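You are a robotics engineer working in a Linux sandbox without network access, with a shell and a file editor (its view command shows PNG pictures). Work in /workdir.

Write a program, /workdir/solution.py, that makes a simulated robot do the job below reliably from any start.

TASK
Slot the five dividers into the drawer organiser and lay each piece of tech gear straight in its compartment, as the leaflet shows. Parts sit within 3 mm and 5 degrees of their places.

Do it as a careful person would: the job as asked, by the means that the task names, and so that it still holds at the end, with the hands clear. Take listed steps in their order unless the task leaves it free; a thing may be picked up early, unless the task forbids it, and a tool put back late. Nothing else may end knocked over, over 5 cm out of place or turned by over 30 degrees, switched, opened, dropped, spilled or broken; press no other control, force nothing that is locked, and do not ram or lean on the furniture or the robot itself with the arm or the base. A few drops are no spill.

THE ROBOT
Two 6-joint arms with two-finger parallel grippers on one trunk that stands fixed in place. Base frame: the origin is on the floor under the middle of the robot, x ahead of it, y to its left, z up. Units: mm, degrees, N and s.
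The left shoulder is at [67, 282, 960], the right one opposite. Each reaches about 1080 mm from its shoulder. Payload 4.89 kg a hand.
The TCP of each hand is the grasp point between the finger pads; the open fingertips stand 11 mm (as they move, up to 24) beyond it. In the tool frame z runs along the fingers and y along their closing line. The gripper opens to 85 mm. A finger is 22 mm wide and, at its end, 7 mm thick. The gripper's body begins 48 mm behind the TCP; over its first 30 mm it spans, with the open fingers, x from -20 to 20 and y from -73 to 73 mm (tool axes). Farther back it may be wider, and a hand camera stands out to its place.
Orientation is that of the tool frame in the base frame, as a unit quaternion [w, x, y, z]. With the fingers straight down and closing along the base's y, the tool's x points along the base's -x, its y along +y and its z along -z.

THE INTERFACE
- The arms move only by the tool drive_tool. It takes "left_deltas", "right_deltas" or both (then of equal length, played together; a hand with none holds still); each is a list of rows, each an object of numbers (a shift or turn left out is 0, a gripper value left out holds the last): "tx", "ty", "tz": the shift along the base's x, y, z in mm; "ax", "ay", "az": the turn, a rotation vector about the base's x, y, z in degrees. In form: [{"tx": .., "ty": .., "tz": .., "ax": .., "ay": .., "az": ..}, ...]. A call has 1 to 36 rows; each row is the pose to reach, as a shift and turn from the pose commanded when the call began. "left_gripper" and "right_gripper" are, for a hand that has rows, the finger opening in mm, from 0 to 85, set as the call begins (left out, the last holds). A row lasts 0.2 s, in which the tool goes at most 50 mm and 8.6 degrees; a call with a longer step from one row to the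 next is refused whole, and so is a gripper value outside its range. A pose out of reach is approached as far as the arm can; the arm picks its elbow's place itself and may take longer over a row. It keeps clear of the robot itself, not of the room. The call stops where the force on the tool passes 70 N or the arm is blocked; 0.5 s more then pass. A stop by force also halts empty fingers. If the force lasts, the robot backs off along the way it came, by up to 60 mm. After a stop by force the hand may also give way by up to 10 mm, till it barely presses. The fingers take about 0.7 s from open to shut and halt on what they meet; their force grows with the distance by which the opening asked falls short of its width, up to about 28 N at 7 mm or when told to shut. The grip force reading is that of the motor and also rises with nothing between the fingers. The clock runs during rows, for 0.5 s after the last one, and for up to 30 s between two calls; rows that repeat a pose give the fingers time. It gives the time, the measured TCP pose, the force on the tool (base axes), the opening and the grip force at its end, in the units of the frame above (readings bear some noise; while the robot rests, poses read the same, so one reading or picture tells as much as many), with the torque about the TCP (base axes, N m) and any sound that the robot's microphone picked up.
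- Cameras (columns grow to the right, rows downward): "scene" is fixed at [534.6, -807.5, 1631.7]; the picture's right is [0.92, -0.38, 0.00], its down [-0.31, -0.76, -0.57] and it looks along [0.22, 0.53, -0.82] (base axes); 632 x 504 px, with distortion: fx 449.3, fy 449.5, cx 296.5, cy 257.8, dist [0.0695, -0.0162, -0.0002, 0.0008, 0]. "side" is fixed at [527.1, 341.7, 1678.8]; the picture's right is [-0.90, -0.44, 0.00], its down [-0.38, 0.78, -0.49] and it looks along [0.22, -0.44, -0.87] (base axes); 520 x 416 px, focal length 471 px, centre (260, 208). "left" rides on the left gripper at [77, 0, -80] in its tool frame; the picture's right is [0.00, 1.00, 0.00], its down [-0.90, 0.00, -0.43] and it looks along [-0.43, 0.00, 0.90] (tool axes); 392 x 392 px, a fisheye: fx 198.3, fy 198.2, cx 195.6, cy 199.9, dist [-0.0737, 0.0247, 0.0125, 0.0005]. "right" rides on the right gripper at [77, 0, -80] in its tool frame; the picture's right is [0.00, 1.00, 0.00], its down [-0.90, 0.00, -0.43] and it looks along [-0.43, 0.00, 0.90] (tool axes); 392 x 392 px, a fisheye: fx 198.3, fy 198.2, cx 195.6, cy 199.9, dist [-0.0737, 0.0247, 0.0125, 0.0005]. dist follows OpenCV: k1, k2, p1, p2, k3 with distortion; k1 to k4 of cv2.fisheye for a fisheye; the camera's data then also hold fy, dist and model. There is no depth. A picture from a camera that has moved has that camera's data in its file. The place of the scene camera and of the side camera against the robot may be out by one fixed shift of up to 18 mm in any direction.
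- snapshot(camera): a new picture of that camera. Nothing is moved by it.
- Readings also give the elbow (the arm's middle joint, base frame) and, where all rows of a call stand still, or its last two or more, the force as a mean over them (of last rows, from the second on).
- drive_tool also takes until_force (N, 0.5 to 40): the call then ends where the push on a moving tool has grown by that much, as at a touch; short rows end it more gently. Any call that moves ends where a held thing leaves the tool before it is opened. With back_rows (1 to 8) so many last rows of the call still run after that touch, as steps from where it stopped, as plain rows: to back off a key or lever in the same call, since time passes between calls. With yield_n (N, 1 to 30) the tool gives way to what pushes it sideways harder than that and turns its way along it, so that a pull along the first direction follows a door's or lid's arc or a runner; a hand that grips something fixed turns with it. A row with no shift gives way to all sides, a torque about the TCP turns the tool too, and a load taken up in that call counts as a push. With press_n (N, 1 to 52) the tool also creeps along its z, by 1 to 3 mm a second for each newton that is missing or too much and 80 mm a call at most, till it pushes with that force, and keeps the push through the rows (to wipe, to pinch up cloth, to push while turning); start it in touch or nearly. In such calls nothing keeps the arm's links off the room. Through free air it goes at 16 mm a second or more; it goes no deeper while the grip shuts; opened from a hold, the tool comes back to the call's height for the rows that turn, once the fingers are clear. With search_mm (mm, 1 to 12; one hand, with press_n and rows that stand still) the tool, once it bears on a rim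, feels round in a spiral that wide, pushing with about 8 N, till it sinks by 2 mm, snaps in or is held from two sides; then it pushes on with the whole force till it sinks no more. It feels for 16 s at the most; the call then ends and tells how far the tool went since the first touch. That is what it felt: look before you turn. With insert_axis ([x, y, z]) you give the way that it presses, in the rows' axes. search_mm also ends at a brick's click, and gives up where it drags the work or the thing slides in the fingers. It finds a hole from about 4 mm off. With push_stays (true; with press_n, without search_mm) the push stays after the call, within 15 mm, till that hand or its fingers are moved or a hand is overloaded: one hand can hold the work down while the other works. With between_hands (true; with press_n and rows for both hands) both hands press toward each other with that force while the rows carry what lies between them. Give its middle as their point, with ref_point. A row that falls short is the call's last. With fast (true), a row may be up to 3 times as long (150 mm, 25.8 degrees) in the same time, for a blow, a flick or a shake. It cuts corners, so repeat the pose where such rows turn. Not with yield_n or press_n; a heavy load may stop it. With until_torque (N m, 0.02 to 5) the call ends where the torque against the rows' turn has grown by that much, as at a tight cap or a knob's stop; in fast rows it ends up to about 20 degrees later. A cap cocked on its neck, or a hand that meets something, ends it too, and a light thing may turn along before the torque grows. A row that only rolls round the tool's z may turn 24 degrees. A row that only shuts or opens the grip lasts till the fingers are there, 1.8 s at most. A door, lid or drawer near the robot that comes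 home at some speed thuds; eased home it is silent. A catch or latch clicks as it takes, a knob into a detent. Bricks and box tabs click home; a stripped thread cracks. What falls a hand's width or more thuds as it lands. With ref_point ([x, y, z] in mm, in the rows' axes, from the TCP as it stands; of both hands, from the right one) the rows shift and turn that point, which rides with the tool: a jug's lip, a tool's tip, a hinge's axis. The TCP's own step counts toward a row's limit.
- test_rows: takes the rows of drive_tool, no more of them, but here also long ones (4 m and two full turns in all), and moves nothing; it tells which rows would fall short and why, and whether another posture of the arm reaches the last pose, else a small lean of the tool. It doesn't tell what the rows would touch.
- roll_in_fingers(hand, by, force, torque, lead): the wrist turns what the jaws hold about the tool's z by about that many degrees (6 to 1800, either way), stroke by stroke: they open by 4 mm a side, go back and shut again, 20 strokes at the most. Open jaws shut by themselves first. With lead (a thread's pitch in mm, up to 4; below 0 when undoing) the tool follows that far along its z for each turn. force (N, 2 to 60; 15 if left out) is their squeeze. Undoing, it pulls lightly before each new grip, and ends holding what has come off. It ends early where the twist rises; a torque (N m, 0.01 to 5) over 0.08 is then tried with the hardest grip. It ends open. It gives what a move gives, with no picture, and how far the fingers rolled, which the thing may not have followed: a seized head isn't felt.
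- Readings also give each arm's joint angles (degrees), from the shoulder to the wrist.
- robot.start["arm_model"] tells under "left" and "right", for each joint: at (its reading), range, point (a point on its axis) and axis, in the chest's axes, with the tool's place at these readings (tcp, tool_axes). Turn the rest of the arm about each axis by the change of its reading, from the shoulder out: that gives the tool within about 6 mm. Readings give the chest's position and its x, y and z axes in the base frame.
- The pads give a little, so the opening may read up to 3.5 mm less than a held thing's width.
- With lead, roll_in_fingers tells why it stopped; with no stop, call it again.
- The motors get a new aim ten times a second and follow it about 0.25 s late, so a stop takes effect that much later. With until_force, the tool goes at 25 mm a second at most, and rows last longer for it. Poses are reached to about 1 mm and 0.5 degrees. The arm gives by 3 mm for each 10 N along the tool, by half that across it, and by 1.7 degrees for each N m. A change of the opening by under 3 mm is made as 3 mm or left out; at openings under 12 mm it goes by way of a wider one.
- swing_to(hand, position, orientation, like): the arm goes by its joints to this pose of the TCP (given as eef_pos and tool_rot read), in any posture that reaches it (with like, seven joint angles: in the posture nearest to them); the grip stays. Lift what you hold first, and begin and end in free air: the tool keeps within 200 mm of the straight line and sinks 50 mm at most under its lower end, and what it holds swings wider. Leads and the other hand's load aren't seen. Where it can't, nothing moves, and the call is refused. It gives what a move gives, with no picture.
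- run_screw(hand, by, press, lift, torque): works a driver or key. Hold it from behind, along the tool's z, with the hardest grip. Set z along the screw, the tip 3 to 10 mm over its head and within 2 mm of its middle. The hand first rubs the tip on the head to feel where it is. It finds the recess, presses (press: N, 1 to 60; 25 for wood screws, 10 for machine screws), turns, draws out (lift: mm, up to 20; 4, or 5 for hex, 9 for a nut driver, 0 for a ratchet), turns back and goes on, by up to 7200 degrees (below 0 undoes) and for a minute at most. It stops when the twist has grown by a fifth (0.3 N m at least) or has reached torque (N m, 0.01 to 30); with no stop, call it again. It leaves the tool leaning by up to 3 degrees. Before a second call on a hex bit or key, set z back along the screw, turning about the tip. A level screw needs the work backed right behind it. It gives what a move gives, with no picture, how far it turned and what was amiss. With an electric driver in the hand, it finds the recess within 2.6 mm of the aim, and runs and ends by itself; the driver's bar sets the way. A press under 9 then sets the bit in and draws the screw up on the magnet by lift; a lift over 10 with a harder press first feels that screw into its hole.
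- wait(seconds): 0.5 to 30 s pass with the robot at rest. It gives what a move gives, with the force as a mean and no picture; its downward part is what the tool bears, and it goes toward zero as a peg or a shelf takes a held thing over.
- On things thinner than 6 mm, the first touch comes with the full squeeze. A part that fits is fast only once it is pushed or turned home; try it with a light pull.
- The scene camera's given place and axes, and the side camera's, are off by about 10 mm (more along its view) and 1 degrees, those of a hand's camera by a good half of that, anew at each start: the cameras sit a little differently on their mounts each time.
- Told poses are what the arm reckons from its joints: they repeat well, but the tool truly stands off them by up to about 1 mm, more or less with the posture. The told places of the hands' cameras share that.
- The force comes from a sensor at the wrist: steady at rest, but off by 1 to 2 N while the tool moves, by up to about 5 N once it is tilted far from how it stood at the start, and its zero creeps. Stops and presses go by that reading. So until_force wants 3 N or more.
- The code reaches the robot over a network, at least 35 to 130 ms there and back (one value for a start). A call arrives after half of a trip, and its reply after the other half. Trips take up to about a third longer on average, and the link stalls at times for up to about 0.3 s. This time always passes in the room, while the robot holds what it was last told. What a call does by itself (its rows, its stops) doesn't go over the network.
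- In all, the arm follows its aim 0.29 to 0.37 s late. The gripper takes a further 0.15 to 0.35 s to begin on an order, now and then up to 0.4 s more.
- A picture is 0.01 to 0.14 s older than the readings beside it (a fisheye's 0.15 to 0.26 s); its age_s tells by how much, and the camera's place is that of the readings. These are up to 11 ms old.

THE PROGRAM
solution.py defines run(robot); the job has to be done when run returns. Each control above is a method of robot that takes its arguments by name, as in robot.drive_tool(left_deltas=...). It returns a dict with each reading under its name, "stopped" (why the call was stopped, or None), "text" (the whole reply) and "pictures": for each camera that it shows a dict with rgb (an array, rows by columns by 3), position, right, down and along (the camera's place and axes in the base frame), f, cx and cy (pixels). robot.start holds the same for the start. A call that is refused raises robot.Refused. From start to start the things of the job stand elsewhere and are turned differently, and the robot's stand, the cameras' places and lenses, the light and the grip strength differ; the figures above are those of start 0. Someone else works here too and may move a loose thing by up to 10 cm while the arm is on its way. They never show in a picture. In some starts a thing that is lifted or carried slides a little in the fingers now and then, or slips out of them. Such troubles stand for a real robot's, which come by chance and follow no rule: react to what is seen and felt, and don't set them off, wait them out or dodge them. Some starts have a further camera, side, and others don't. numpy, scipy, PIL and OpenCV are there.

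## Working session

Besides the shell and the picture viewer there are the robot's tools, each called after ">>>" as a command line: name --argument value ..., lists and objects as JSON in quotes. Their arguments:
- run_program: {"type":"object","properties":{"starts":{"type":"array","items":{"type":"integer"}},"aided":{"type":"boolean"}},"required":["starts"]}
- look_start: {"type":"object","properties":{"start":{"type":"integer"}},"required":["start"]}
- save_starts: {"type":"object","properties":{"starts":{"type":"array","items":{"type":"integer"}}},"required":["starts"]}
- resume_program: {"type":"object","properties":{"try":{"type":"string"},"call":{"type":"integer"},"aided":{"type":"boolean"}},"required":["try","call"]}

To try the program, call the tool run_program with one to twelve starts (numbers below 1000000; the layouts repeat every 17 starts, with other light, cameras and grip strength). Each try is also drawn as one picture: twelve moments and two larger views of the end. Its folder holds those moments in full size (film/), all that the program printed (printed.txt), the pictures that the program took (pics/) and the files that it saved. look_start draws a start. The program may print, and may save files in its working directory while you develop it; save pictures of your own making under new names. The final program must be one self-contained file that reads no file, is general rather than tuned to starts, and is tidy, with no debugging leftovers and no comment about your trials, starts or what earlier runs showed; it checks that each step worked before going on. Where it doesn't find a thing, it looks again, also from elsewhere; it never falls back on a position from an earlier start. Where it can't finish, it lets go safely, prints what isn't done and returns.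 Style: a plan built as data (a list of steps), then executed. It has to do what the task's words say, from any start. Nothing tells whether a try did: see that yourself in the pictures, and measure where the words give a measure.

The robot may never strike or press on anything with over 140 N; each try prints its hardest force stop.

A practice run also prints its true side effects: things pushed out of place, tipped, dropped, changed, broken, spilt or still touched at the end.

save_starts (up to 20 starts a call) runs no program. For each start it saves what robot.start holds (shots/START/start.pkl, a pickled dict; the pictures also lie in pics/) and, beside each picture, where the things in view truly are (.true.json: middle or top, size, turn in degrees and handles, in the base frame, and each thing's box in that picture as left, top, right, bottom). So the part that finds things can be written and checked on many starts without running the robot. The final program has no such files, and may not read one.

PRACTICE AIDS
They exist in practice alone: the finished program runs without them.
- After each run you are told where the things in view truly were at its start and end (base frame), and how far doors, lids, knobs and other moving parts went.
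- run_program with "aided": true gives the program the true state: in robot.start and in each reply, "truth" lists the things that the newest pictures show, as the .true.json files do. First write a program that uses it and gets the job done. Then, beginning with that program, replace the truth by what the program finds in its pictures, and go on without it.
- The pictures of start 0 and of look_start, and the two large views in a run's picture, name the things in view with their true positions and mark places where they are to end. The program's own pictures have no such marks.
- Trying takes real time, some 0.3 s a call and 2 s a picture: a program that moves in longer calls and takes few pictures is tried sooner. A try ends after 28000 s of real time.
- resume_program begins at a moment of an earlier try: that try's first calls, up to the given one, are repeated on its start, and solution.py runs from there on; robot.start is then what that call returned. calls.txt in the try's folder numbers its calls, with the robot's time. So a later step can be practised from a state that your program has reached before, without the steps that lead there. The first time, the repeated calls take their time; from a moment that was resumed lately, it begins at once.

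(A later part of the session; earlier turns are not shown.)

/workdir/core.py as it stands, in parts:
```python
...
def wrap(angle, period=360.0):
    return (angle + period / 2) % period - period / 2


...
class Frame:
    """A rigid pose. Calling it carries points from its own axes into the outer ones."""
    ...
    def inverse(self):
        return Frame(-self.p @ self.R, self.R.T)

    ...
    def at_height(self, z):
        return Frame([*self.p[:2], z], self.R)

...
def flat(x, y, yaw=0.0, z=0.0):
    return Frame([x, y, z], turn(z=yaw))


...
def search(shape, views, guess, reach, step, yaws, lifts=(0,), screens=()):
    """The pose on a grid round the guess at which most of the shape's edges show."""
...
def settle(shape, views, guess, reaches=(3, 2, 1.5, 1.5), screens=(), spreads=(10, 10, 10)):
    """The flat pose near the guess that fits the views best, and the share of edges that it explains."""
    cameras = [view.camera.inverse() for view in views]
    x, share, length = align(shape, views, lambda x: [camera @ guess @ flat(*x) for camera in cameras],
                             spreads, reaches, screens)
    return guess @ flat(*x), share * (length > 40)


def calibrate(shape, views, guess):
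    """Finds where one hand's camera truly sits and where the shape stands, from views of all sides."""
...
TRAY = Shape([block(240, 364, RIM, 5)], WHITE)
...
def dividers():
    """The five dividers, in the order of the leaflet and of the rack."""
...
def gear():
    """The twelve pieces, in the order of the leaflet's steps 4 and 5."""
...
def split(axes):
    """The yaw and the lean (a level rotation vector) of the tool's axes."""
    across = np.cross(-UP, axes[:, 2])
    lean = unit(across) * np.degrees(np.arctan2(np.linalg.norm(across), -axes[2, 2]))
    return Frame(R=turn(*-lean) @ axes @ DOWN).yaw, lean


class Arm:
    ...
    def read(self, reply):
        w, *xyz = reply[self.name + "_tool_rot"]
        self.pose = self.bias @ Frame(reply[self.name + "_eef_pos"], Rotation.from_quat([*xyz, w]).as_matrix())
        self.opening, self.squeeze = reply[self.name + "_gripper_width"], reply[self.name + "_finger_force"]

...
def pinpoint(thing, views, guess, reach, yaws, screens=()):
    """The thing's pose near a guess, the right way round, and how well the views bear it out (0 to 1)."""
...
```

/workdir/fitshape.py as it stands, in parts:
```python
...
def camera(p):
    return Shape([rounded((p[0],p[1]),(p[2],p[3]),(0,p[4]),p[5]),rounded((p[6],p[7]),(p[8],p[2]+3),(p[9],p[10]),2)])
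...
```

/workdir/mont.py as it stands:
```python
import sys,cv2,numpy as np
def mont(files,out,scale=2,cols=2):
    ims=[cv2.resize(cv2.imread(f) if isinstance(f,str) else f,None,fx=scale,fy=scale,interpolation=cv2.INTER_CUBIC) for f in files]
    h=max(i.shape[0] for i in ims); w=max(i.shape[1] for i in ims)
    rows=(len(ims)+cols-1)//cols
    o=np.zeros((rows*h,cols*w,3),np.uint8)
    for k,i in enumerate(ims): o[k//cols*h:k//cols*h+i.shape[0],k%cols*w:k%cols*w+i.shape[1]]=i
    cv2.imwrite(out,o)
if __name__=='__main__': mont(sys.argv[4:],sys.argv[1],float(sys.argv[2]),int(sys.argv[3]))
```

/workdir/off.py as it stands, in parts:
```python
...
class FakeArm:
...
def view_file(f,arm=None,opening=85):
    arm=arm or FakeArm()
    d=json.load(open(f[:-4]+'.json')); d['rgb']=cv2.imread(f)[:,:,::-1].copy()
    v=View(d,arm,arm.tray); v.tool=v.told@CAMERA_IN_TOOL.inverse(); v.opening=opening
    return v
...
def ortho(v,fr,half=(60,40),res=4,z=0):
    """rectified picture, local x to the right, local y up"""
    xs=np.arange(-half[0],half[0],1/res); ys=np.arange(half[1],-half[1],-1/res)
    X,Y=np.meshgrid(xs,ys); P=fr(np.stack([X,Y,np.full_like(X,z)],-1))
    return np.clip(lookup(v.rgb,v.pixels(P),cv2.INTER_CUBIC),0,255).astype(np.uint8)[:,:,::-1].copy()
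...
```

```bash
cd /workdir && cat > verify.py <<'E'
"""verify.py RUN  (truth numbers on stdin: name x y z yaw per ';')  -> errors vs tray, picture of the charger / earbud case / whole tray"""
from off import *
import sys,re
def errors(text):
    T=[(n.strip(),np.array([float(x),float(y),float(z)]),float(a)) for n,x,y,z,a in re.findall(r'([a-z ]+?) +(-?[\d.]+),? +(-?[\d.]+),? +(-?[\d.]+),? +(-?[\d.]+)\s*(?:;|$)',text)]
    o=T[0]; yaw=o[2]+90
    tray=flat(*o[1][:2],yaw,740); out=[]
    D=dividers()
    for n,p,a in T[1:]:
        if n in('long','short'):
            th=min((d for d in D if d.name.startswith(n)),key=lambda d:np.linalg.norm((tray@d.place).p[:2]-p[:2])); fr=flat(*p[:2],a)
            extra='' if p[2]==758 else f' z{p[2]}'
        else:
            th=[t for t in gear() if n in t.name][0]; fr=flat(*p[:2],a)@flat(3*(th.name=='tripod'),0); extra=''
        e=(tray@th.place).inverse()@fr
        out.append(f"{n} {np.hypot(*e.p[:2]):.1f}/{abs(wrap(e.yaw,th.period)):.0f}{extra}")
    print(' '.join(out)); return tray
def pictures(run,tray):
    fs=sorted(glob.glob(f'runs/{run}/pics/*_right.png'),key=lambda f:int(f.split('/')[-1].split('_')[0]))
    arm=FakeArm(); arm.tray=tray
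    V=[view_file(f,arm) for f in fs[-26:]]
    V=[v for v in V if 150<v.told.p[2]-740<200]
    # camera mount from the near views of the rim at the end
    cal=[view_file(f,arm) for f in fs[1:14]]
    cal=[v for v in cal if v.told.R[2,2]<-0.8][-11:]
    g=search(TRAY,cal[:1],tray,120,8,range(-12,13,3),range(-27,28,9)).at_height(740)
    mount,_,share=calibrate(TRAY,cal,g)
    for v in V: v.camera=v.told@mount
    t,s=settle(TRAY,V,tray,(6,4,3,2,1.5)); print('calib',round(share,2),'tray',t.p.round(1),round(t.yaw,2),round(s,2),len(V))
    ims=[]; out=[]
    for th in gear():
        pl=t@th.place; near=sorted(V,key=lambda v:np.linalg.norm(v.camera.p[:2]-pl.p[:2]))[:4]
        pose,b=pinpoint(th,near,pl,6,(-4,0,4)); e=pl.inverse()@pose
        out.append(f"{th.name.split()[0][:6]} {np.hypot(*e.p[:2]):.1f}/{abs(wrap(e.yaw,th.period)):.0f}")
        fr=Frame(pl.p,t.R)@flat(0,0,-90); half=(58,44) 
        im=ortho(near[0],fr,half,2.2,th.size[2]-3)
        c=(fr.inverse()@pl)(np.array([[sx*(th.size[0]/2),sy*(th.size[1]/2),0] for sx,sy in((1,1),(1,-1),(-1,-1),(-1,1))]))
        cv2.polylines(im,[(np.c_[c[:,0]+half[0],half[1]-c[:,1]]*2.2*16).astype(np.int32)],True,(0,255,0),1,cv2.LINE_AA,4)
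        ims.append(im)
    print('pictures:',' '.join(out))
    order=[0,3,6,9,1,4,7,10,2,5,8,11]
    return np.vstack([np.hstack([ims[k] for k in order[4*r:4*r+4]]) for r in range(3)])
if __name__=='__main__':
    ims=[]
    for line in sys.stdin.read().strip().splitlines():
        run,text=line.split(':',1); print(run); ims.append(pictures(run,errors(text)))
    cv2.imwrite('verify.png',np.vstack(ims))
E
python verify.py <<'E'
046_start101: tray 722 -207 757 -91; long 690 -206 758 -91; long 754 -207 758 -91; short 723 -142 758 179; short 722 -207 758 -1; short 721 -271 758 -1; mouse 649 -82 759 -90; green 799 -86 761 -91; bank 795 -328 756 -91; microphone 645 -326 762 -91; white 724 -85 756 -91; tripod 720 -325 757 -91; clamp 648 -173 760 -1; battery 798 -175 754 179; camera 645 -237 765 -1; safe 796 -240 754 -1
046_start102: tray 730 -209 757 -91; long 698 -209 758 -91; long 762 -210 758 -91; short 731 -145 758 179; short 730 -209 758 179; short 728 -274 758 -1; mouse 658 -85 759 -91; green 806 -89 761 -91; bank 802 -333 756 -91; microphone 653 -328 762 -91; white 731 -88 756 -91; tripod 728 -328 757 -91; clamp 655 -175 760 -1; battery 806 -178 754 -1; camera 654 -238 765 -2; safe 802 -243 754 179
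E
```

```text
046_start101
long 0.4/0 long 0.6/0 short 0.6/0 short 0.0/0 short 0.4/0 mouse 1.7/1 green 0.3/0 bank 2.3/0 microphone 1.7/0 white 0.1/0 tripod 1.0/0 clamp 0.8/0 battery 1.4/0 camera 1.6/0 safe 0.5/0
calib 0.98 tray [ 722.1 -205.7  740. ] -1.01 0.99 21
pictures: green 0.2/0 white 0.4/0 mouse 0.6/0 batter 1.2/0 charge 0.8/0 phone 0.3/1 card 0.2/0 earbud 1.8/1 action 1.4/0 power 1.0/0 tripod 0.6/0 microp 1.1/0
046_start102
long 0.6/0 long 0.4/0 short 0.4/0 short 0.0/0 short 1.1/0 mouse 1.1/0 green 1.3/0 bank 1.1/0 microphone 1.7/0 white 1.5/0 tripod 0.1/0 clamp 0.9/0 battery 0.6/0 camera 1.7/1 safe 2.5/0
calib 0.97 tray [ 730.1 -208.5  740. ] -1.26 0.99 18
pictures: green 1.0/0 white 1.0/0 mouse 1.5/0 batter 1.0/0 charge 1.2/0 phone 1.2/0 card 1.5/0 earbud 0.9/0 action 1.5/0 power 0.8/0 tripod 1.2/0 microp 1.6/0
```

View /workdir/verify.png

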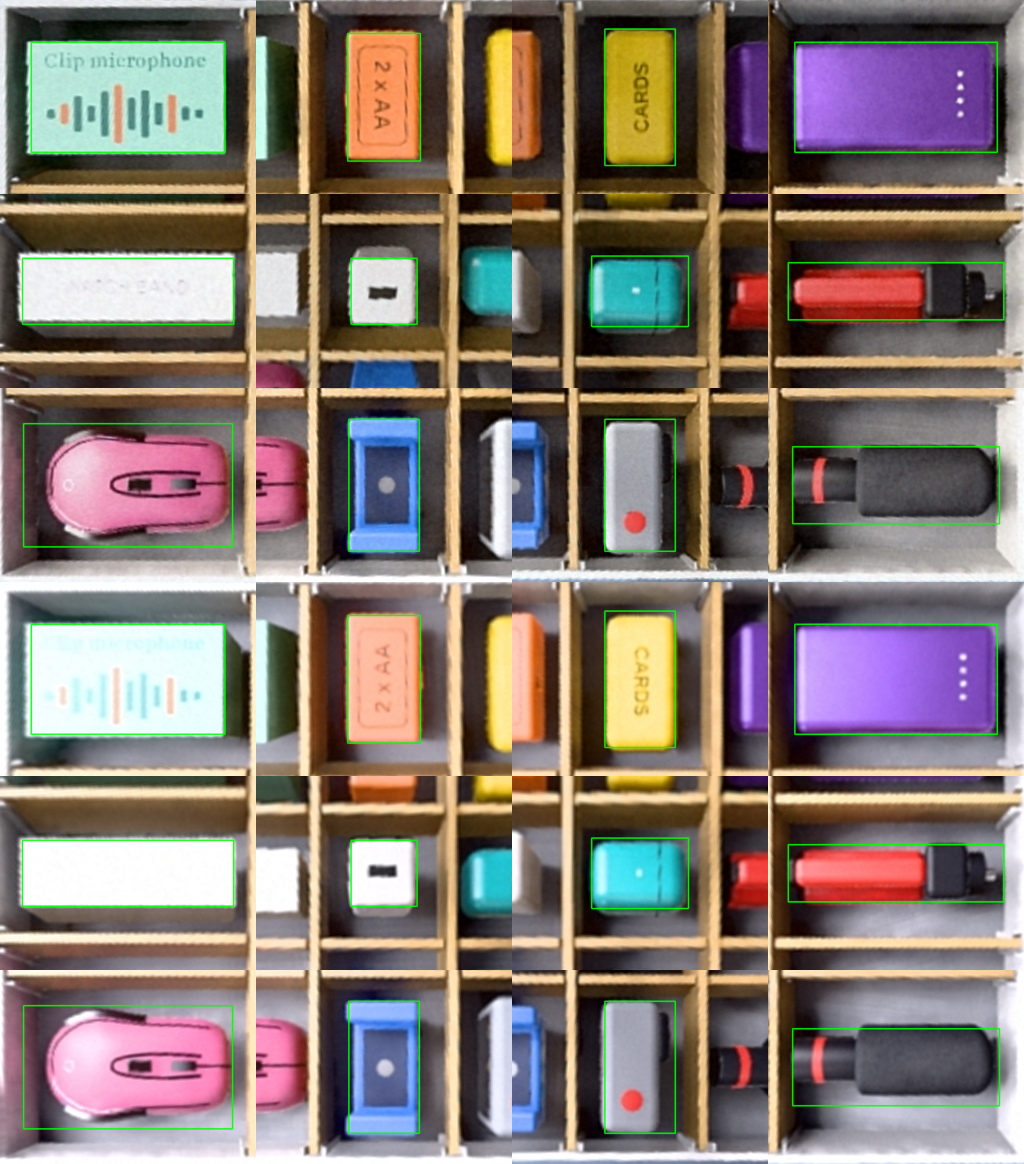

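>>> run_program --starts '[103,104,105,106]'

```text
start 103: the program ran to its end; ended at 1860 s after 673 calls; force stops 0; side effects: none; picture: runs/047_start103/film.png
truly, at the start (base frame, mm): drawer organiser middle [725.0, -197.0, 757.0], turned -89.0 degrees; long divider middle [878.0, -286.0, 758.0], turned -91.0 degrees; long divider middle [902.0, -287.0, 758.0], turned -91.0 degrees; short divider middle [926.0, -287.0, 758.0], turned -91.0 degrees; short divider middle [950.0, -287.0, 758.0], turned -91.0 degrees; short divider middle [974.0, -287.0, 758.0], turned -91.0 degrees; pink travel mouse middle [724.0, -450.0, 755.0], turned -23.0 degrees; green clip microphone carton middle [631.0, 73.0, 757.0], turned -85.0 degrees; purple power bank middle [743.0, 61.0, 752.0], turned -179.0 degrees; mini shotgun microphone middle [828.0, -647.0, 757.0], turned 97.0 degrees; white watch strap carton middle [875.0, 52.0, 752.0], turned -32.0 degrees; folded red tripod middle [841.0, -479.0, 753.0], turned 95.0 degrees; blue phone clamp middle [992.0, 171.0, 756.0], turned -110.0 degrees; orange battery case middle [763.0, -635.0, 750.0], turned 76.0 degrees; grey action camera middle [1030.0, -535.0, 761.0], turned -107.0 degrees; yellow card safe middle [827.0, 152.0, 750.0], turned 148.0 degrees
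truly, at the end (base frame, mm): drawer organiser middle [726.0, -198.0, 757.0], turned -89.0 degrees; long divider middle [694.0, -198.0, 758.0], turned -89.0 degrees; long divider middle [758.0, -197.0, 758.0], turned -89.0 degrees; short divider middle [725.0, -133.0, 758.0], turned -179.0 degrees; short divider middle [726.0, -198.0, 758.0], turned -179.0 degrees; short divider middle [727.0, -263.0, 758.0], turned 1.0 degrees; pink travel mouse middle [650.0, -75.0, 759.0], turned -89.0 degrees; green clip microphone carton middle [798.0, -75.0, 761.0], turned -89.0 degrees; purple power bank middle [804.0, -319.0, 756.0], turned -89.0 degrees; mini shotgun microphone middle [654.0, -320.0, 762.0], turned -89.0 degrees; white watch strap carton middle [723.0, -76.0, 756.0], turned -89.0 degrees; folded red tripod middle [729.0, -316.0, 757.0], turned -89.0 degrees; blue phone clamp middle [649.0, -166.0, 760.0], turned -179.0 degrees; orange battery case middle [801.0, -164.0, 754.0], turned -179.0 degrees; grey action camera middle [652.0, -230.0, 765.0], turned 1.0 degrees; yellow card safe middle [801.0, -228.0, 754.0], turned -179.0 degrees
All is in place.

start 104: the program ran to its end; ended at 1845 s after 667 calls; force stops 0; side effects: none; picture: runs/047_start104/film.png
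truly, at the start (base frame, mm): drawer organiser middle [732.0, -202.0, 757.0], turned -89.0 degrees; long divider middle [882.0, -192.0, 758.0], turned -89.0 degrees; long divider middle [906.0, -191.0, 758.0], turned -89.0 degrees; short divider middle [930.0, -191.0, 758.0], turned -89.0 degrees; short divider middle [954.0, -191.0, 758.0], turned -89.0 degrees; short divider middle [978.0, -190.0, 758.0], turned -89.0 degrees; pink travel mouse middle [751.0, -442.0, 755.0], turned -3.0 degrees; green clip microphone carton middle [722.0, 41.0, 757.0], turned -4.0 degrees; purple power bank middle [692.0, 155.0, 752.0], turned -176.0 degrees; mini shotgun microphone middle [814.0, -593.0, 757.0], turned 72.0 degrees; white watch strap carton middle [882.0, 205.0, 752.0], turned -49.0 degrees; folded red tripod middle [977.0, -541.0, 753.0], turned 86.0 degrees; blue phone clamp middle [966.0, 54.0, 756.0], turned 90.0 degrees; orange battery case middle [892.0, -682.0, 750.0], turned 97.0 degrees; grey action camera middle [634.0, -582.0, 761.0], turned 145.0 degrees; yellow card safe middle [873.0, 69.0, 750.0], turned -96.0 degrees
truly, at the end (base frame, mm): drawer organiser middle [732.0, -204.0, 757.0], turned -89.0 degrees; long divider middle [701.0, -205.0, 758.0], turned -89.0 degrees; long divider middle [764.0, -204.0, 758.0], turned -89.0 degrees; short divider middle [731.0, -140.0, 758.0], turned -179.0 degrees; short divider middle [732.0, -205.0, 758.0], turned -179.0 degrees; short divider middle [733.0, -270.0, 758.0], turned 1.0 degrees; pink travel mouse middle [655.0, -84.0, 759.0], turned -89.0 degrees; green clip microphone carton middle [806.0, -79.0, 761.0], turned -89.0 degrees; purple power bank middle [809.0, -324.0, 756.0],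 turned -89.0 degrees; mini shotgun microphone middle [659.0, -328.0, 762.0], turned -89.0 degrees; white watch strap carton middle [730.0, -82.0, 756.0], turned -89.0 degrees; folded red tripod middle [733.0, -324.0, 757.0], turned -89.0 degrees; blue phone clamp middle [657.0, -173.0, 760.0], turned -179.0 degrees; orange battery case middle [807.0, -171.0, 754.0], turned -179.0 degrees; grey action camera middle [657.0, -238.0, 765.0], turned 1.0 degrees; yellow card safe middle [808.0, -235.0, 754.0], turned -179.0 degrees
All is in place.

start 105: the program ran to its end; ended at 1912 s after 675 calls; force stops 0; side effects: none; picture: runs/047_start105/film.png
truly, at the start (base frame, mm): drawer organiser middle [740.0, -217.0, 757.0], turned -88.0 degrees; long divider middle [890.0, -210.0, 758.0], turned -90.0 degrees; long divider middle [914.0, -210.0, 758.0], turned -90.0 degrees; short divider middle [938.0, -210.0, 758.0], turned -90.0 degrees; short divider middle [962.0, -210.0, 758.0], turned -90.0 degrees; short divider middle [986.0, -210.0, 758.0], turned -90.0 degrees; pink travel mouse middle [646.0, -525.0, 755.0], turned -29.0 degrees; green clip microphone carton middle [790.0, 79.0, 757.0], turned -95.0 degrees; purple power bank middle [897.0, 39.0, 752.0], turned -170.0 degrees; mini shotgun microphone middle [748.0, -574.0, 757.0], turned 106.0 degrees; white watch strap carton middle [849.0, 233.0, 752.0], turned 17.0 degrees; folded red tripod middle [863.0, -567.0, 753.0], turned -136.0 degrees; blue phone clamp middle [880.0, 133.0, 756.0], turned -29.0 degrees; orange battery case middle [963.0, -517.0, 750.0], turned 125.0 degrees; grey action camera middle [808.0, -467.0, 761.0], turned -100.0 degrees; yellow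 card safe middle [691.0, 93.0, 750.0], turned 160.0 degrees
truly, at the end (base frame, mm): drawer organiser middle [741.0, -218.0, 757.0], turned -88.0 degrees; long divider middle [709.0, -218.0, 758.0], turned -88.0 degrees; long divider middle [773.0, -217.0, 758.0], turned -88.0 degrees; short divider middle [738.0, -152.0, 758.0], turned -178.0 degrees; short divider middle [740.0, -218.0, 758.0], turned -178.0 degrees; short divider middle [742.0, -283.0, 758.0], turned 2.0 degrees; pink travel mouse middle [662.0, -97.0, 759.0], turned -88.0 degrees; green clip microphone carton middle [812.0, -93.0, 761.0], turned -88.0 degrees; purple power bank middle [819.0, -338.0, 756.0], turned -88.0 degrees; mini shotgun microphone middle [669.0, -341.0, 762.0], turned -88.0 degrees; white watch strap carton middle [737.0, -97.0, 756.0], turned -88.0 degrees; folded red tripod middle [744.0, -336.0, 757.0], turned -89.0 degrees; blue phone clamp middle [665.0, -188.0, 760.0], turned 2.0 degrees; orange battery case middle [815.0, -183.0, 754.0], turned -178.0 degrees; grey action camera middle [667.0, -251.0, 765.0], turned 2.0 degrees; yellow card safe middle [817.0, -247.0, 754.0], turned -178.0 degrees
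All is in place.

start 106: the program ran to its end; ended at 1818 s after 670 calls; force stops 0; side effects: none; picture: runs/047_start106/film.png
truly, at the start (base frame, mm): drawer organiser middle [727.0, -126.0, 757.0], turned -88.0 degrees; long divider middle [890.0, -110.0, 758.0], turned -90.0 degrees; long divider middle [914.0, -110.0, 758.0], turned -90.0 degrees; short divider middle [938.0, -110.0, 758.0], turned -90.0 degrees; short divider middle [962.0, -110.0, 758.0], turned -90.0 degrees; short divider middle [986.0, -110.0, 758.0], turned -90.0 degrees; pink travel mouse middle [701.0, -497.0, 755.0], turned 169.0 degrees; green clip microphone carton middle [665.0, 107.0, 757.0], turned 3.0 degrees; purple power bank middle [838.0, 213.0, 752.0], turned 3.0 degrees; mini shotgun microphone middle [665.0, -403.0, 757.0], turned 180.0 degrees; white watch strap carton middle [755.0, 341.0, 752.0], turned -174.0 degrees; folded red tripod middle [820.0, -472.0, 753.0], turned 164.0 degrees; blue phone clamp middle [639.0, 208.0, 756.0], turned 135.0 degrees; orange battery case middle [899.0, -587.0, 750.0], turned 160.0 degrees; grey action camera middle [816.0, -546.0, 761.0], turned -37.0 degrees; yellow card safe middle [867.0, 132.0, 750.0], turned -70.0 degrees
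truly, at the end (base frame, mm): drawer organiser middle [726.0, -127.0, 757.0], turned -88.0 degrees; long divider middle [694.0, -129.0, 758.0], turned -88.0 degrees; long divider middle [759.0, -126.0, 758.0], turned -88.0 degrees; short divider middle [724.0, -62.0, 758.0], turned -178.0 degrees; short divider middle [726.0, -128.0, 758.0], turned -178.0 degrees; short divider middle [729.0, -192.0, 758.0], turned -178.0 degrees; pink travel mouse middle [645.0, -7.0, 759.0], turned -88.0 degrees; green clip microphone carton middle [796.0, -3.0, 761.0], turned -88.0 degrees; purple power bank middle [806.0, -246.0, 756.0], turned -88.0 degrees; mini shotgun microphone middle [656.0, -251.0, 761.0], turned -88.0 degrees; white watch strap carton middle [722.0, -6.0, 756.0], turned 92.0 degrees; folded red tripod middle [731.0, -244.0, 757.0], turned -87.0 degrees; blue phone clamp middle [650.0, -98.0, 760.0], turned -178.0 degrees; orange battery case middle [801.0, -92.0, 754.0], turned -178.0 degrees; grey action camera middle [654.0, -162.0, 765.0], turned 2.0 degrees; yellow card safe middle [802.0, -156.0, 754.0], turned 2.0 degrees
All is in place.
```

```bash
cd /workdir; python verify.py <<'E'
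047_start103: tray 726 -198 757 -89; long 694 -198 758 -89; long 758 -197 758 -89; short 725 -133 758 -179; short 726 -198 758 -179; short 727 -263 758 1; mouse 650 -75 759 -89; green 798 -75 761 -89; bank 804 -319 756 -89; microphone 654 -320 762 -89; white 723 -76 756 -89; tripod 729 -316 757 -89; clamp 649 -166 760 -179; battery 801 -164 754 -179; camera 652 -230 765 1; safe 801 -228 754 -179
047_start104: tray 732 -204 757 -89; long 701 -205 758 -89; long 764 -204 758 -89; short 731 -140 758 -179; short 732 -205 758 -179; short 733 -270 758 1; mouse 655 -84 759 -89; green 806 -79 761 -89; bank 809 -324 756 -89; microphone 659 -328 762 -89; white 730 -82 756 -89; tripod 733 -324 757 -89; clamp 657 -173 760 -179; battery 807 -171 754 -179; camera 657 -238 765 1; safe 808 -235 754 -179
047_start105: tray 741 -218 757 -88; long 709 -218 758 -88; long 773 -217 758 -88; short 738 -152 758 -178; short 740 -218 758 -178; short 742 -283 758 2; mouse 662 -97 759 -88; green 812 -93 761 -88; bank 819 -338 756 -88; microphone 669 -341 762 -88; white 737 -97 756 -88; tripod 744 -336 757 -89; clamp 665 -188 760 2; battery 815 -183 754 -178; camera 667 -251 765 2; safe 817 -247 754 -178
047_start106: tray 726 -127 757 -88; long 694 -129 758 -88; long 759 -126 758 -88; short 724 -62 758 -178; short 726 -128 758 -178; short 729 -192 758 -178; mouse 645 -7 759 -88; green 796 -3 761 -88; bank 806 -246 756 -88; microphone 656 -251 761 -88; white 722 -6 756 92; tripod 731 -244 757 -87; clamp 650 -98 760 -178; battery 801 -92 754 -178; camera 654 -162 765 2; safe 802 -156 754 2
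E
python -c "
import cv2,numpy as np
im=cv2.imread('verify.png'); h=im.shape[0]//2
cv2.imwrite('verify_s.png',cv2.resize(np.hstack([im[:h],im[h:]]),None,fx=.6,fy=.6,interpolation=cv2.INTER_AREA))"
```

```text
047_start103
long 0.6/0 long 0.4/0 short 0.6/0 short 0.0/0 short 0.6/0 mouse 2.6/0 green 0.9/0 bank 0.9/0 microphone 1.6/0 white 0.9/0 tripod 1.3/0 clamp 2.0/0 battery 0.9/0 camera 1.4/0 safe 0.9/0
calib 0.98 tray [ 726.1 -197.8  740. ] 0.9 0.99 18
pictures: green 1.3/0 white 1.2/0 mouse 1.8/1 batter 1.1/0 charge 0.4/0 phone 2.0/1 card 0.2/0 earbud 1.2/1 action 0.9/0 power 1.5/0 tripod 1.1/0 microp 1.1/0
047_start104
long 1.1/0 long 0.6/0 short 0.4/0 short 1.0/0 short 1.6/0 mouse 0.7/0 green 2.1/0 bank 0.7/0 microphone 0.7/0 white 0.1/0 tripod 1.5/0 clamp 0.6/0 battery 0.6/0 camera 0.9/0 safe 0.6/0
calib 1.0 tray [ 731.8 -205.1  740. ] 0.98 0.99 22
pictures: green 1.8/0 white 0.7/0 mouse 0.6/0 batter 0.3/0 charge 0.9/1 phone 0.4/1 card 0.5/0 earbud 0.2/0 action 0.3/0 power 0.4/0 tripod 1.0/0 microp 1.1/0
047_start105
long 1.1/0 long 0.1/0 short 1.8/0 short 1.0/0 short 1.4/0 mouse 1.7/0 green 0.5/0 bank 1.4/0 microphone 2.0/0 white 1.0/0 tripod 1.5/1 clamp 0.6/0 battery 0.4/0 camera 1.6/0 safe 0.4/0
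calib 0.99 tray [ 740.2 -217.3  740. ] 1.76 0.96 16
pictures: green 0.3/0 white 1.4/0 mouse 0.3/0 batter 0.8/0 charge 2.2/0 phone 0.7/0 card 0.6/0 earbud 1.7/1 action 1.6/0 power 1.4/0 tripod 0.5/1 microp 0.7/0
047_start106
long 0.9/0 long 1.0/0 short 0.7/0 short 1.0/0 short 1.0/0 mouse 1.9/0 green 0.9/0 bank 0.8/0 microphone 0.9/0 white 1.0/0 tripod 2.1/1 clamp 0.4/0 battery 1.2/0 camera 1.9/0 safe 0.4/0
calib 0.99 tray [ 725.5 -126.6  740. ] 2.4 1.0 16
pictures: green 0.4/0 white 0.4/0 mouse 2.9/1 batter 1.0/0 charge 0.5/0 phone 1.5/0 card 0.3/0 earbud 0.2/1 action 1.9/0 power 1.2/0 tripod 1.7/0 microp 1.6/0
```

View /workdir/verify_s.png

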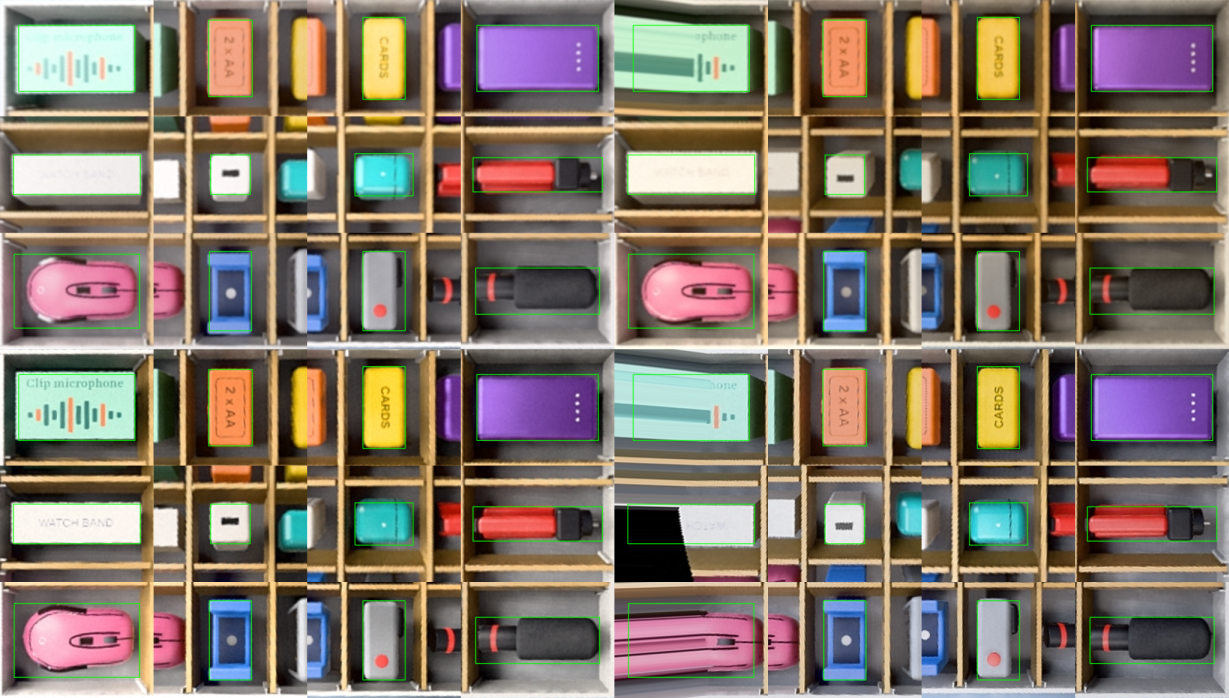

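>>> run_program --starts '[107,108,109,110]'

```text
start 107: the program ran to its end; ended at 342 s after 138 calls; force stops 0; side effects: none; picture: runs/048_start107/film.png
truly, at the start (base frame, mm): drawer organiser middle [731.0, -211.0, 757.0], turned -95.0 degrees; long divider middle [890.0, -210.0, 758.0], turned -90.0 degrees; long divider middle [914.0, -210.0, 758.0], turned -90.0 degrees; short divider middle [938.0, -210.0, 758.0], turned -90.0 degrees; short divider middle [962.0, -210.0, 758.0], turned -90.0 degrees; short divider middle [986.0, -210.0, 758.0], turned -90.0 degrees; pink travel mouse middle [697.0, -517.0, 755.0], turned 1.0 degrees; green clip microphone carton middle [711.0, 102.0, 757.0], turned -159.0 degrees; purple power bank middle [970.0, 76.0, 752.0], turned -92.0 degrees; mini shotgun microphone middle [642.0, -624.0, 757.0], turned 104.0 degrees; white watch strap carton middle [843.0, 93.0, 752.0], turned -144.0 degrees; folded red tripod middle [859.0, -675.0, 753.0], turned -155.0 degrees; blue phone clamp middle [618.0, 85.0, 756.0], turned -72.0 degrees; orange battery case middle [764.0, -682.0, 750.0], turned -174.0 degrees; grey action camera middle [893.0, -553.0, 761.0], turned 41.0 degrees; yellow card safe middle [849.0, 186.0, 750.0], turned 28.0 degrees
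truly, at the end (base frame, mm): drawer organiser middle [731.0, -211.0, 757.0], turned -95.0 degrees; long divider middle [890.0, -210.0, 758.0], turned -90.0 degrees; long divider middle [914.0, -210.0, 758.0], turned -90.0 degrees; short divider middle [938.0, -210.0, 758.0], turned -90.0 degrees; short divider middle [962.0, -210.0, 758.0], turned -90.0 degrees; short divider middle [986.0, -210.0, 758.0], turned -90.0 degrees; pink travel mouse middle [697.0, -517.0, 755.0], turned 1.0 degrees; green clip microphone carton middle [711.0, 102.0, 757.0], turned -159.0 degrees; purple power bank middle [970.0, 76.0, 752.0], turned -92.0 degrees; mini shotgun microphone middle [642.0, -624.0, 757.0], turned 104.0 degrees; white watch strap carton middle [843.0, 93.0, 752.0], turned -144.0 degrees; folded red tripod middle [859.0, -675.0, 753.0], turned -155.0 degrees; blue phone clamp middle [618.0, 85.0, 756.0], turned -72.0 degrees; orange battery case middle [764.0, -682.0, 750.0], turned -174.0 degrees; grey action camera middle [893.0, -553.0, 761.0], turned 41.0 degrees; yellow card safe middle [849.0, 186.0, 750.0], turned 28.0 degrees
Couldn't calibrate the left hand: the left camera couldn't be calibrated
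Not in place: long divider 1, long divider 2, short divider 1, short divider 2, short divider 3, green carton, white carton, mouse, battery case, charger, phone clamp, card safe, earbud case, action camera, power bank, tripod, microphone

start 108: the program ran to its end; ended at 347 s after 131 calls; force stops 0; side effects: none; picture: runs/048_start108/film.png
truly, at the start (base frame, mm): drawer organiser middle [721.0, -220.0, 757.0], turned -90.0 degrees; long divider middle [881.0, -204.0, 758.0], turned -88.0 degrees; long divider middle [905.0, -203.0, 758.0], turned -88.0 degrees; short divider middle [929.0, -202.0, 758.0], turned -88.0 degrees; short divider middle [953.0, -201.0, 758.0], turned -88.0 degrees; short divider middle [977.0, -200.0, 758.0], turned -88.0 degrees; pink travel mouse middle [680.0, -497.0, 755.0], turned 8.0 degrees; green clip microphone carton middle [656.0, 41.0, 757.0], turned -17.0 degrees; purple power bank middle [947.0, 173.0, 752.0], turned -39.0 degrees; mini shotgun microphone middle [828.0, -496.0, 757.0], turned -104.0 degrees; white watch strap carton middle [801.0, 224.0, 752.0], turned 152.0 degrees; folded red tripod middle [923.0, -575.0, 753.0], turned -129.0 degrees; blue phone clamp middle [764.0, 50.0, 756.0], turned 51.0 degrees; orange battery case middle [780.0, -610.0, 750.0], turned 115.0 degrees; grey action camera middle [1041.0, -475.0, 761.0], turned -51.0 degrees; yellow card safe middle [982.0, 53.0, 750.0], turned 117.0 degrees
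truly, at the end (base frame, mm): drawer organiser middle [721.0, -220.0, 757.0], turned -90.0 degrees; long divider middle [689.0, -219.0, 758.0], turned -90.0 degrees; long divider middle [905.0, -203.0, 758.0], turned -88.0 degrees; short divider middle [929.0, -202.0, 758.0], turned -88.0 degrees; short divider middle [953.0, -201.0, 758.0], turned -88.0 degrees; short divider middle [977.0, -200.0, 758.0], turned -88.0 degrees; pink travel mouse middle [680.0, -497.0, 755.0], turned 8.0 degrees; green clip microphone carton middle [656.0, 41.0, 757.0], turned -17.0 degrees; purple power bank middle [947.0, 173.0, 752.0], turned -39.0 degrees; mini shotgun microphone middle [828.0, -496.0, 757.0], turned -104.0 degrees; white watch strap carton middle [801.0, 224.0, 752.0], turned 152.0 degrees; folded red tripod middle [923.0, -575.0, 753.0], turned -129.0 degrees; blue phone clamp middle [764.0, 50.0, 756.0], turned 51.0 degrees; orange battery case middle [780.0, -610.0, 750.0], turned 115.0 degrees; grey action camera middle [1041.0, -475.0, 761.0], turned -51.0 degrees; yellow card safe middle [982.0, 53.0, 750.0], turned 117.0 degrees
long divider 2: it slipped out of the fingers
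Couldn't slot in long divider 2: the right arm was stopped: stopped in row 1 (right hand): the held thing left the tool; the commanded pose is now the measured one
Not in place: long divider 2, short divider 1, short divider 2, short divider 3, green carton, white carton, mouse, battery case, charger, phone clamp, card safe, earbud case, action camera, power bank, tripod, microphone

start 109: the program ran to its end; ended at 2250 s after 780 calls; force stops 0; side effects: none; picture: runs/048_start109/film.png
truly, at the start (base frame, mm): drawer organiser middle [712.0, -186.0, 757.0], turned -90.0 degrees; long divider middle [869.0, -220.0, 758.0], turned -93.0 degrees; long divider middle [893.0, -221.0, 758.0], turned -93.0 degrees; short divider middle [917.0, -223.0, 758.0], turned -93.0 degrees; short divider middle [941.0, -224.0, 758.0], turned -93.0 degrees; short divider middle [965.0, -226.0, 758.0], turned -93.0 degrees; pink travel mouse middle [745.0, -461.0, 755.0], turned -23.0 degrees; green clip microphone carton middle [783.0, 94.0, 757.0], turned 11.0 degrees; purple power bank middle [872.0, 194.0, 752.0], turned 106.0 degrees; mini shotgun microphone middle [860.0, -490.0, 757.0], turned -91.0 degrees; white watch strap carton middle [905.0, 65.0, 752.0], turned -179.0 degrees; folded red tripod middle [740.0, -573.0, 753.0], turned -96.0 degrees; blue phone clamp middle [654.0, 148.0, 756.0], turned 82.0 degrees; orange battery case middle [633.0, -472.0, 750.0], turned 29.0 degrees; grey action camera middle [969.0, -543.0, 761.0], turned -171.0 degrees; yellow card safe middle [693.0, 234.0, 750.0], turned -144.0 degrees
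truly, at the end (base frame, mm): drawer organiser middle [711.0, -186.0, 757.0], turned -90.0 degrees; long divider middle [679.0, -185.0, 758.0], turned -91.0 degrees; long divider middle [743.0, -186.0, 758.0], turned -90.0 degrees; short divider middle [712.0, -121.0, 758.0], turned 180.0 degrees; short divider middle [711.0, -186.0, 758.0], turned 179.0 degrees; short divider middle [711.0, -251.0, 758.0], turned 180.0 degrees; pink travel mouse middle [637.0, -63.0, 759.0], turned -90.0 degrees; green clip microphone carton middle [786.0, -63.0, 761.0], turned 90.0 degrees; purple power bank middle [784.0, -307.0, 756.0], turned -90.0 degrees; mini shotgun microphone middle [634.0, -306.0, 762.0], turned -91.0 degrees; white watch strap carton middle [711.0, -65.0, 756.0], turned 89.0 degrees; folded red tripod middle [709.0, -304.0, 757.0], turned -91.0 degrees; blue phone clamp middle [635.0, -152.0, 760.0], turned 0.0 degrees; orange battery case middle [786.0, -154.0, 754.0], turned -1.0 degrees; grey action camera middle [634.0, -216.0, 765.0], turned 0.0 degrees; yellow card safe middle [786.0, -218.0, 754.0], turned 179.0 degrees
action camera: it isn't where it was
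action camera: it isn't where it was
All is in place.

start 110: the program ran to its end; ended at 345 s after 138 calls; force stops 0; side effects: none; picture: runs/048_start110/film.png
truly, at the start (base frame, mm): drawer organiser middle [730.0, -218.0, 757.0], turned -85.0 degrees; long divider middle [890.0, -210.0, 758.0], turned -90.0 degrees; long divider middle [914.0, -210.0, 758.0], turned -90.0 degrees; short divider middle [938.0, -210.0, 758.0], turned -90.0 degrees; short divider middle [962.0, -210.0, 758.0], turned -90.0 degrees; short divider middle [986.0, -210.0, 758.0], turned -90.0 degrees; pink travel mouse middle [671.0, -501.0, 755.0], turned -92.0 degrees; green clip microphone carton middle [781.0, 38.0, 757.0], turned -178.0 degrees; purple power bank middle [936.0, 213.0, 752.0], turned -5.0 degrees; mini shotgun microphone middle [778.0, -564.0, 757.0], turned 9.0 degrees; white watch strap carton middle [667.0, 77.0, 752.0], turned -127.0 degrees; folded red tripod middle [968.0, -524.0, 753.0], turned -61.0 degrees; blue phone clamp middle [752.0, 204.0, 756.0], turned 57.0 degrees; orange battery case middle [861.0, -471.0, 750.0], turned -88.0 degrees; grey action camera middle [670.0, -630.0, 761.0], turned 73.0 degrees; yellow card safe middle [904.0, 49.0, 750.0], turned 116.0 degrees
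truly, at the end (base frame, mm): drawer organiser middle [730.0, -218.0, 757.0], turned -85.0 degrees; long divider middle [890.0, -210.0, 758.0], turned -90.0 degrees; long divider middle [914.0, -210.0, 758.0], turned -90.0 degrees; short divider middle [938.0, -210.0, 758.0], turned -90.0 degrees; short divider middle [962.0, -210.0, 758.0], turned -90.0 degrees; short divider middle [986.0, -210.0, 758.0], turned -90.0 degrees; pink travel mouse middle [671.0, -501.0, 755.0], turned -92.0 degrees; green clip microphone carton middle [781.0, 38.0, 757.0], turned -178.0 degrees; purple power bank middle [936.0, 213.0, 752.0], turned -5.0 degrees; mini shotgun microphone middle [778.0, -564.0, 757.0], turned 9.0 degrees; white watch strap carton middle [667.0, 77.0, 752.0], turned -127.0 degrees; folded red tripod middle [968.0, -524.0, 753.0], turned -61.0 degrees; blue phone clamp middle [752.0, 204.0, 756.0], turned 57.0 degrees; orange battery case middle [861.0, -471.0, 750.0], turned -88.0 degrees; grey action camera middle [670.0, -630.0, 761.0], turned 73.0 degrees; yellow card safe middle [904.0, 49.0, 750.0], turned 116.0 degrees
Couldn't calibrate the left hand: the left camera couldn't be calibrated
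Not in place: long divider 1, long divider 2, short divider 1, short divider 2, short divider 3, green carton, white carton, mouse, battery case, charger, phone clamp, card safe, earbud case, action camera, power bank, tripod, microphone
```

```bash
cd /workdir; cat parts/d_arm.py; ls runs/048_start107/pics | grep png | tr '\n' ' '; echo; tail -12 runs/048_start108/calls.txt
```

```text
# ---------------------------------------------------------------- moving an arm

def split(axes):
    """The yaw and the lean (a level rotation vector) of the tool's axes."""
    across = np.cross(-UP, axes[:, 2])
    lean = unit(across) * np.degrees(np.arctan2(np.linalg.norm(across), -axes[2, 2]))
    return Frame(R=turn(*-lean) @ axes @ DOWN).yaw, lean


class Arm:
    """One arm with its gripper and camera."""

    def __init__(self, robot, name):
        self.robot, self.name = robot, name
        self.side = 1 if name == "left" else -1
        self.mount, self.bias, self.load = Frame(), Frame(), None
        self.read(robot.start)
        self.aim, self.asked = self.pose, self.opening
        model = robot.start["arm_model"][name]
        base, shoulder, _, elbow, wrist, bend, flange = np.array(model["point"])
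        normal, hand = unit(np.array(model["axis"][1])), np.array(model["tool_axes"][2])
        links = np.diff([shoulder, elbow, wrist], axis=0)
        self.base = base + robot.start["chest position"]
        self.stretch = np.linalg.norm(np.cross(links, normal), axis=1).sum()
        self.sidestep = (bend - base) @ normal
        self.wrist_link = np.linalg.norm(np.cross(flange - bend, hand))
        self.hand_length = (model["tcp"] - bend) @ hand

    def read(self, reply):
        w, *xyz = reply[self.name + "_tool_rot"]
        self.pose = self.bias @ Frame(reply[self.name + "_eef_pos"], Rotation.from_quat([*xyz, w]).as_matrix())
        self.opening, self.squeeze = reply[self.name + "_gripper_width"], reply[self.name + "_finger_force"]

    def correct(self, bias):
        """From now on, takes every pose that the arm tells as moved by the bias."""
        self.bias, self.pose, self.aim, self.base = bias, bias @ self.pose, bias @ self.aim, bias(self.base)

    def outline(self):
        """Points all over the hand and what it holds, in the tool's axes."""
        hand = gripper_points(round(self.opening))
        return np.r_[hand, self.load] if self.load is not None else hand

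    def posture(self, pose):
        """The heading of the arm, the length it has to spare, and the wrist's roll for a pose."""
        wrist = pose.p - self.hand_length * pose.R[:, 2] - self.base
        heading = np.arctan2(wrist[1], wrist[0]) - np.arcsin(self.sidestep / np.hypot(*wrist[:2]))
        normal = np.array([-np.sin(heading), np.cos(heading), 0])
        link = unit(np.cross(pose.R[:, 2], normal))
        spare = self.stretch - np.linalg.norm(wrist - self.wrist_link * link - self.sidestep * normal)
        return np.degrees(heading), spare, np.degrees(np.arccos(np.clip(-link @ pose.R[:, 0], -1, 1)))

    def reaches(self, *poses):
        return all(spare > 5 and roll < 166 for _, spare, roll in map(self.posture, poses))

    def within(self, pose):
        """The pose, drawn towards the arm's base as far as its reach demands."""
        back = unit((self.base - pose.p) * [1, 1, 0])
        while self.posture(pose)[1] < 8:
            pose = pose.shifted(4 * back)
        return pose

    def viewpoint(self, spot, height, yaw):
        """The upright pose that has the camera at this height over the spot."""
        return self.within(Frame(spot + height * UP, tool_axes(yaw)) @ Frame(-CAMERA_IN_TOOL.p))

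    def line(self, start, goal, speed=1.0):
        """The poses of the rows from start to goal; the wrist rolls the way that its range allows."""
        (yaw0, lean0), (yaw1, lean1) = split(start.R), split(goal.R)
        heading0, heading1 = self.posture(start)[0], self.posture(goal)[0]
        yaw0, yaw1 = heading0 + wrap(yaw0 - heading0), heading1 + wrap(yaw1 - heading1)
        swing = np.hypot(yaw1 - yaw0, np.linalg.norm(lean1 - lean0))
        count = int(np.ceil(max(np.linalg.norm(goal.p - start.p) / 40, swing / 6.5, 1e-3) / speed))
        return [Frame(start.p + f * (goal.p - start.p),
                      turn(*lean0 + f * (lean1 - lean0)) @ turn(z=yaw0 + f * (yaw1 - yaw0)) @ DOWN)
                for f in np.arange(1, count + 1) / count]

    def drive(self, poses, opening=None, **options):
        """Runs one call through the poses. Gives the reason if it stopped early."""
        steps = [np.array([pose.p - self.aim.p, rotvec(pose.R @ self.aim.R.T)]) @ self.bias.R for pose in poses]
        rows = [dict(zip(("tx", "ty", "tz", "ax", "ay", "az"), step.ravel().tolist())) for step in steps]
        if opening is not None:
            options[self.name + "_gripper"] = self.asked = float(np.clip(opening, 0, 85))
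        reply = self.robot.drive_tool(**{self.name + "_deltas": rows}, **options)
        self.read(reply)
        start, goal, stopped = self.aim, poses[-1], reply["stopped"]
        lost = self.load is not None and (self.opening < self.asked + 1.5 or "left the tool" in (stopped or ""))
        if stopped and "row's line" in stopped:
            way = unit(goal.p - start.p)
            self.aim = start.shifted(way * ((self.pose.p - start.p) @ way))
        elif stopped or not self.reaches(goal) and np.linalg.norm(self.pose.p - goal.p) > 3:
            self.aim = self.pose
        else:
            self.aim = goal
        if lost:
            self.load = None
            raise Setback("it slipped out of the fingers")
        return stopped

    def move(self, *goals, speed=1.0, opening=None, rest=2):
        """Goes through the goals in straight lines and comes to rest. Gives the reason of a stop."""
        poses = []
        for goal in goals:
            poses += self.line(poses[-1] if poses else self.aim, goal, speed)
        for first in range(0, len(poses), 22):
            last = first + 22 >= len(poses)
            stopped = self.drive(poses[first:first + 22] + poses[-1:] * (rest * last), opening)
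            opening = None
            if stopped:
                return stopped
        if rest:
            # Stops leave the commanded pose a little unsure; at rest, the measured one tells it best.
            twist = rotvec(self.pose.R @ self.aim.R.T)
            self.aim = Frame(0.6 * self.aim.p + 0.4 * self.pose.p, turn(*0.4 * twist) @ self.aim.R)
        return None

    def go(self, *goals, **options):
        """A move through free air."""
        stopped = self.move(*goals, **options)
        if stopped:
            raise Setback(f"the {self.name} arm was stopped: {stopped}")

    def feel(self, goal, force):
        """Goes slowly towards the goal till the push has grown by force. Tells whether it stopped."""
        return bool(self.drive(self.line(self.aim, goal, 0.07)[:36], until_force=force))

    def set_fingers(self, opening):
        self.drive([self.aim] * 6, opening)

    def back_off(self, distance=50):
        self.move(self.within(self.aim @ Frame([0, 0, -distance])), speed=0.3)

    def withdraw(self, opening, distance=50):
        """Lets go and backs off along the fingers."""
        self.load = None
        self.set_fingers(opening)
        self.back_off(distance)

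    def look(self, tray):
        return View(self.robot.snapshot(camera=self.name)["pictures"][self.name], self, tray)
000_left.png 000_right.png 000_scene.png 000_side.png 004_right.png 012_right.png 015_right.png 017_right.png 020_right.png 022_right.png 025_right.png 027_right.png 030_right.png 034_right.png 037_right.png 041_right.png 044_right.png 048_right.png 051_right.png 054_right.png 056_right.png 059_right.png 063_left.png 071_left.png 074_left.png 076_left.png 078_left.png 081_left.png 083_left.png 086_left.png 088_left.png 092_left.png 094_left.png 098_left.png 100_left.png 108_left.png 110_left.png 112_left.png 115_left.png 117_left.png 119_left.png 121_left.png 124_left.png 127_left.png 129_left.png 133_left.png 135_left.png 142_left.png 145_left.png 147_left.png 149_left.png 151_left.png 153_left.png 156_left.png 158_left.png 161_left.png 163_left.png 167_left.png 
120 319.7 s drive_tool
121 319.8 s snapshot
122 322.8 s drive_tool
123 322.8 s snapshot
124 331.1 s drive_tool
125 331.2 s snapshot
126 335.3 s drive_tool
127 337.6 s drive_tool
128 338.9 s drive_tool
129 339.4 s drive_tool
130 344.5 s drive_tool
131 346.5 s drive_tool
```

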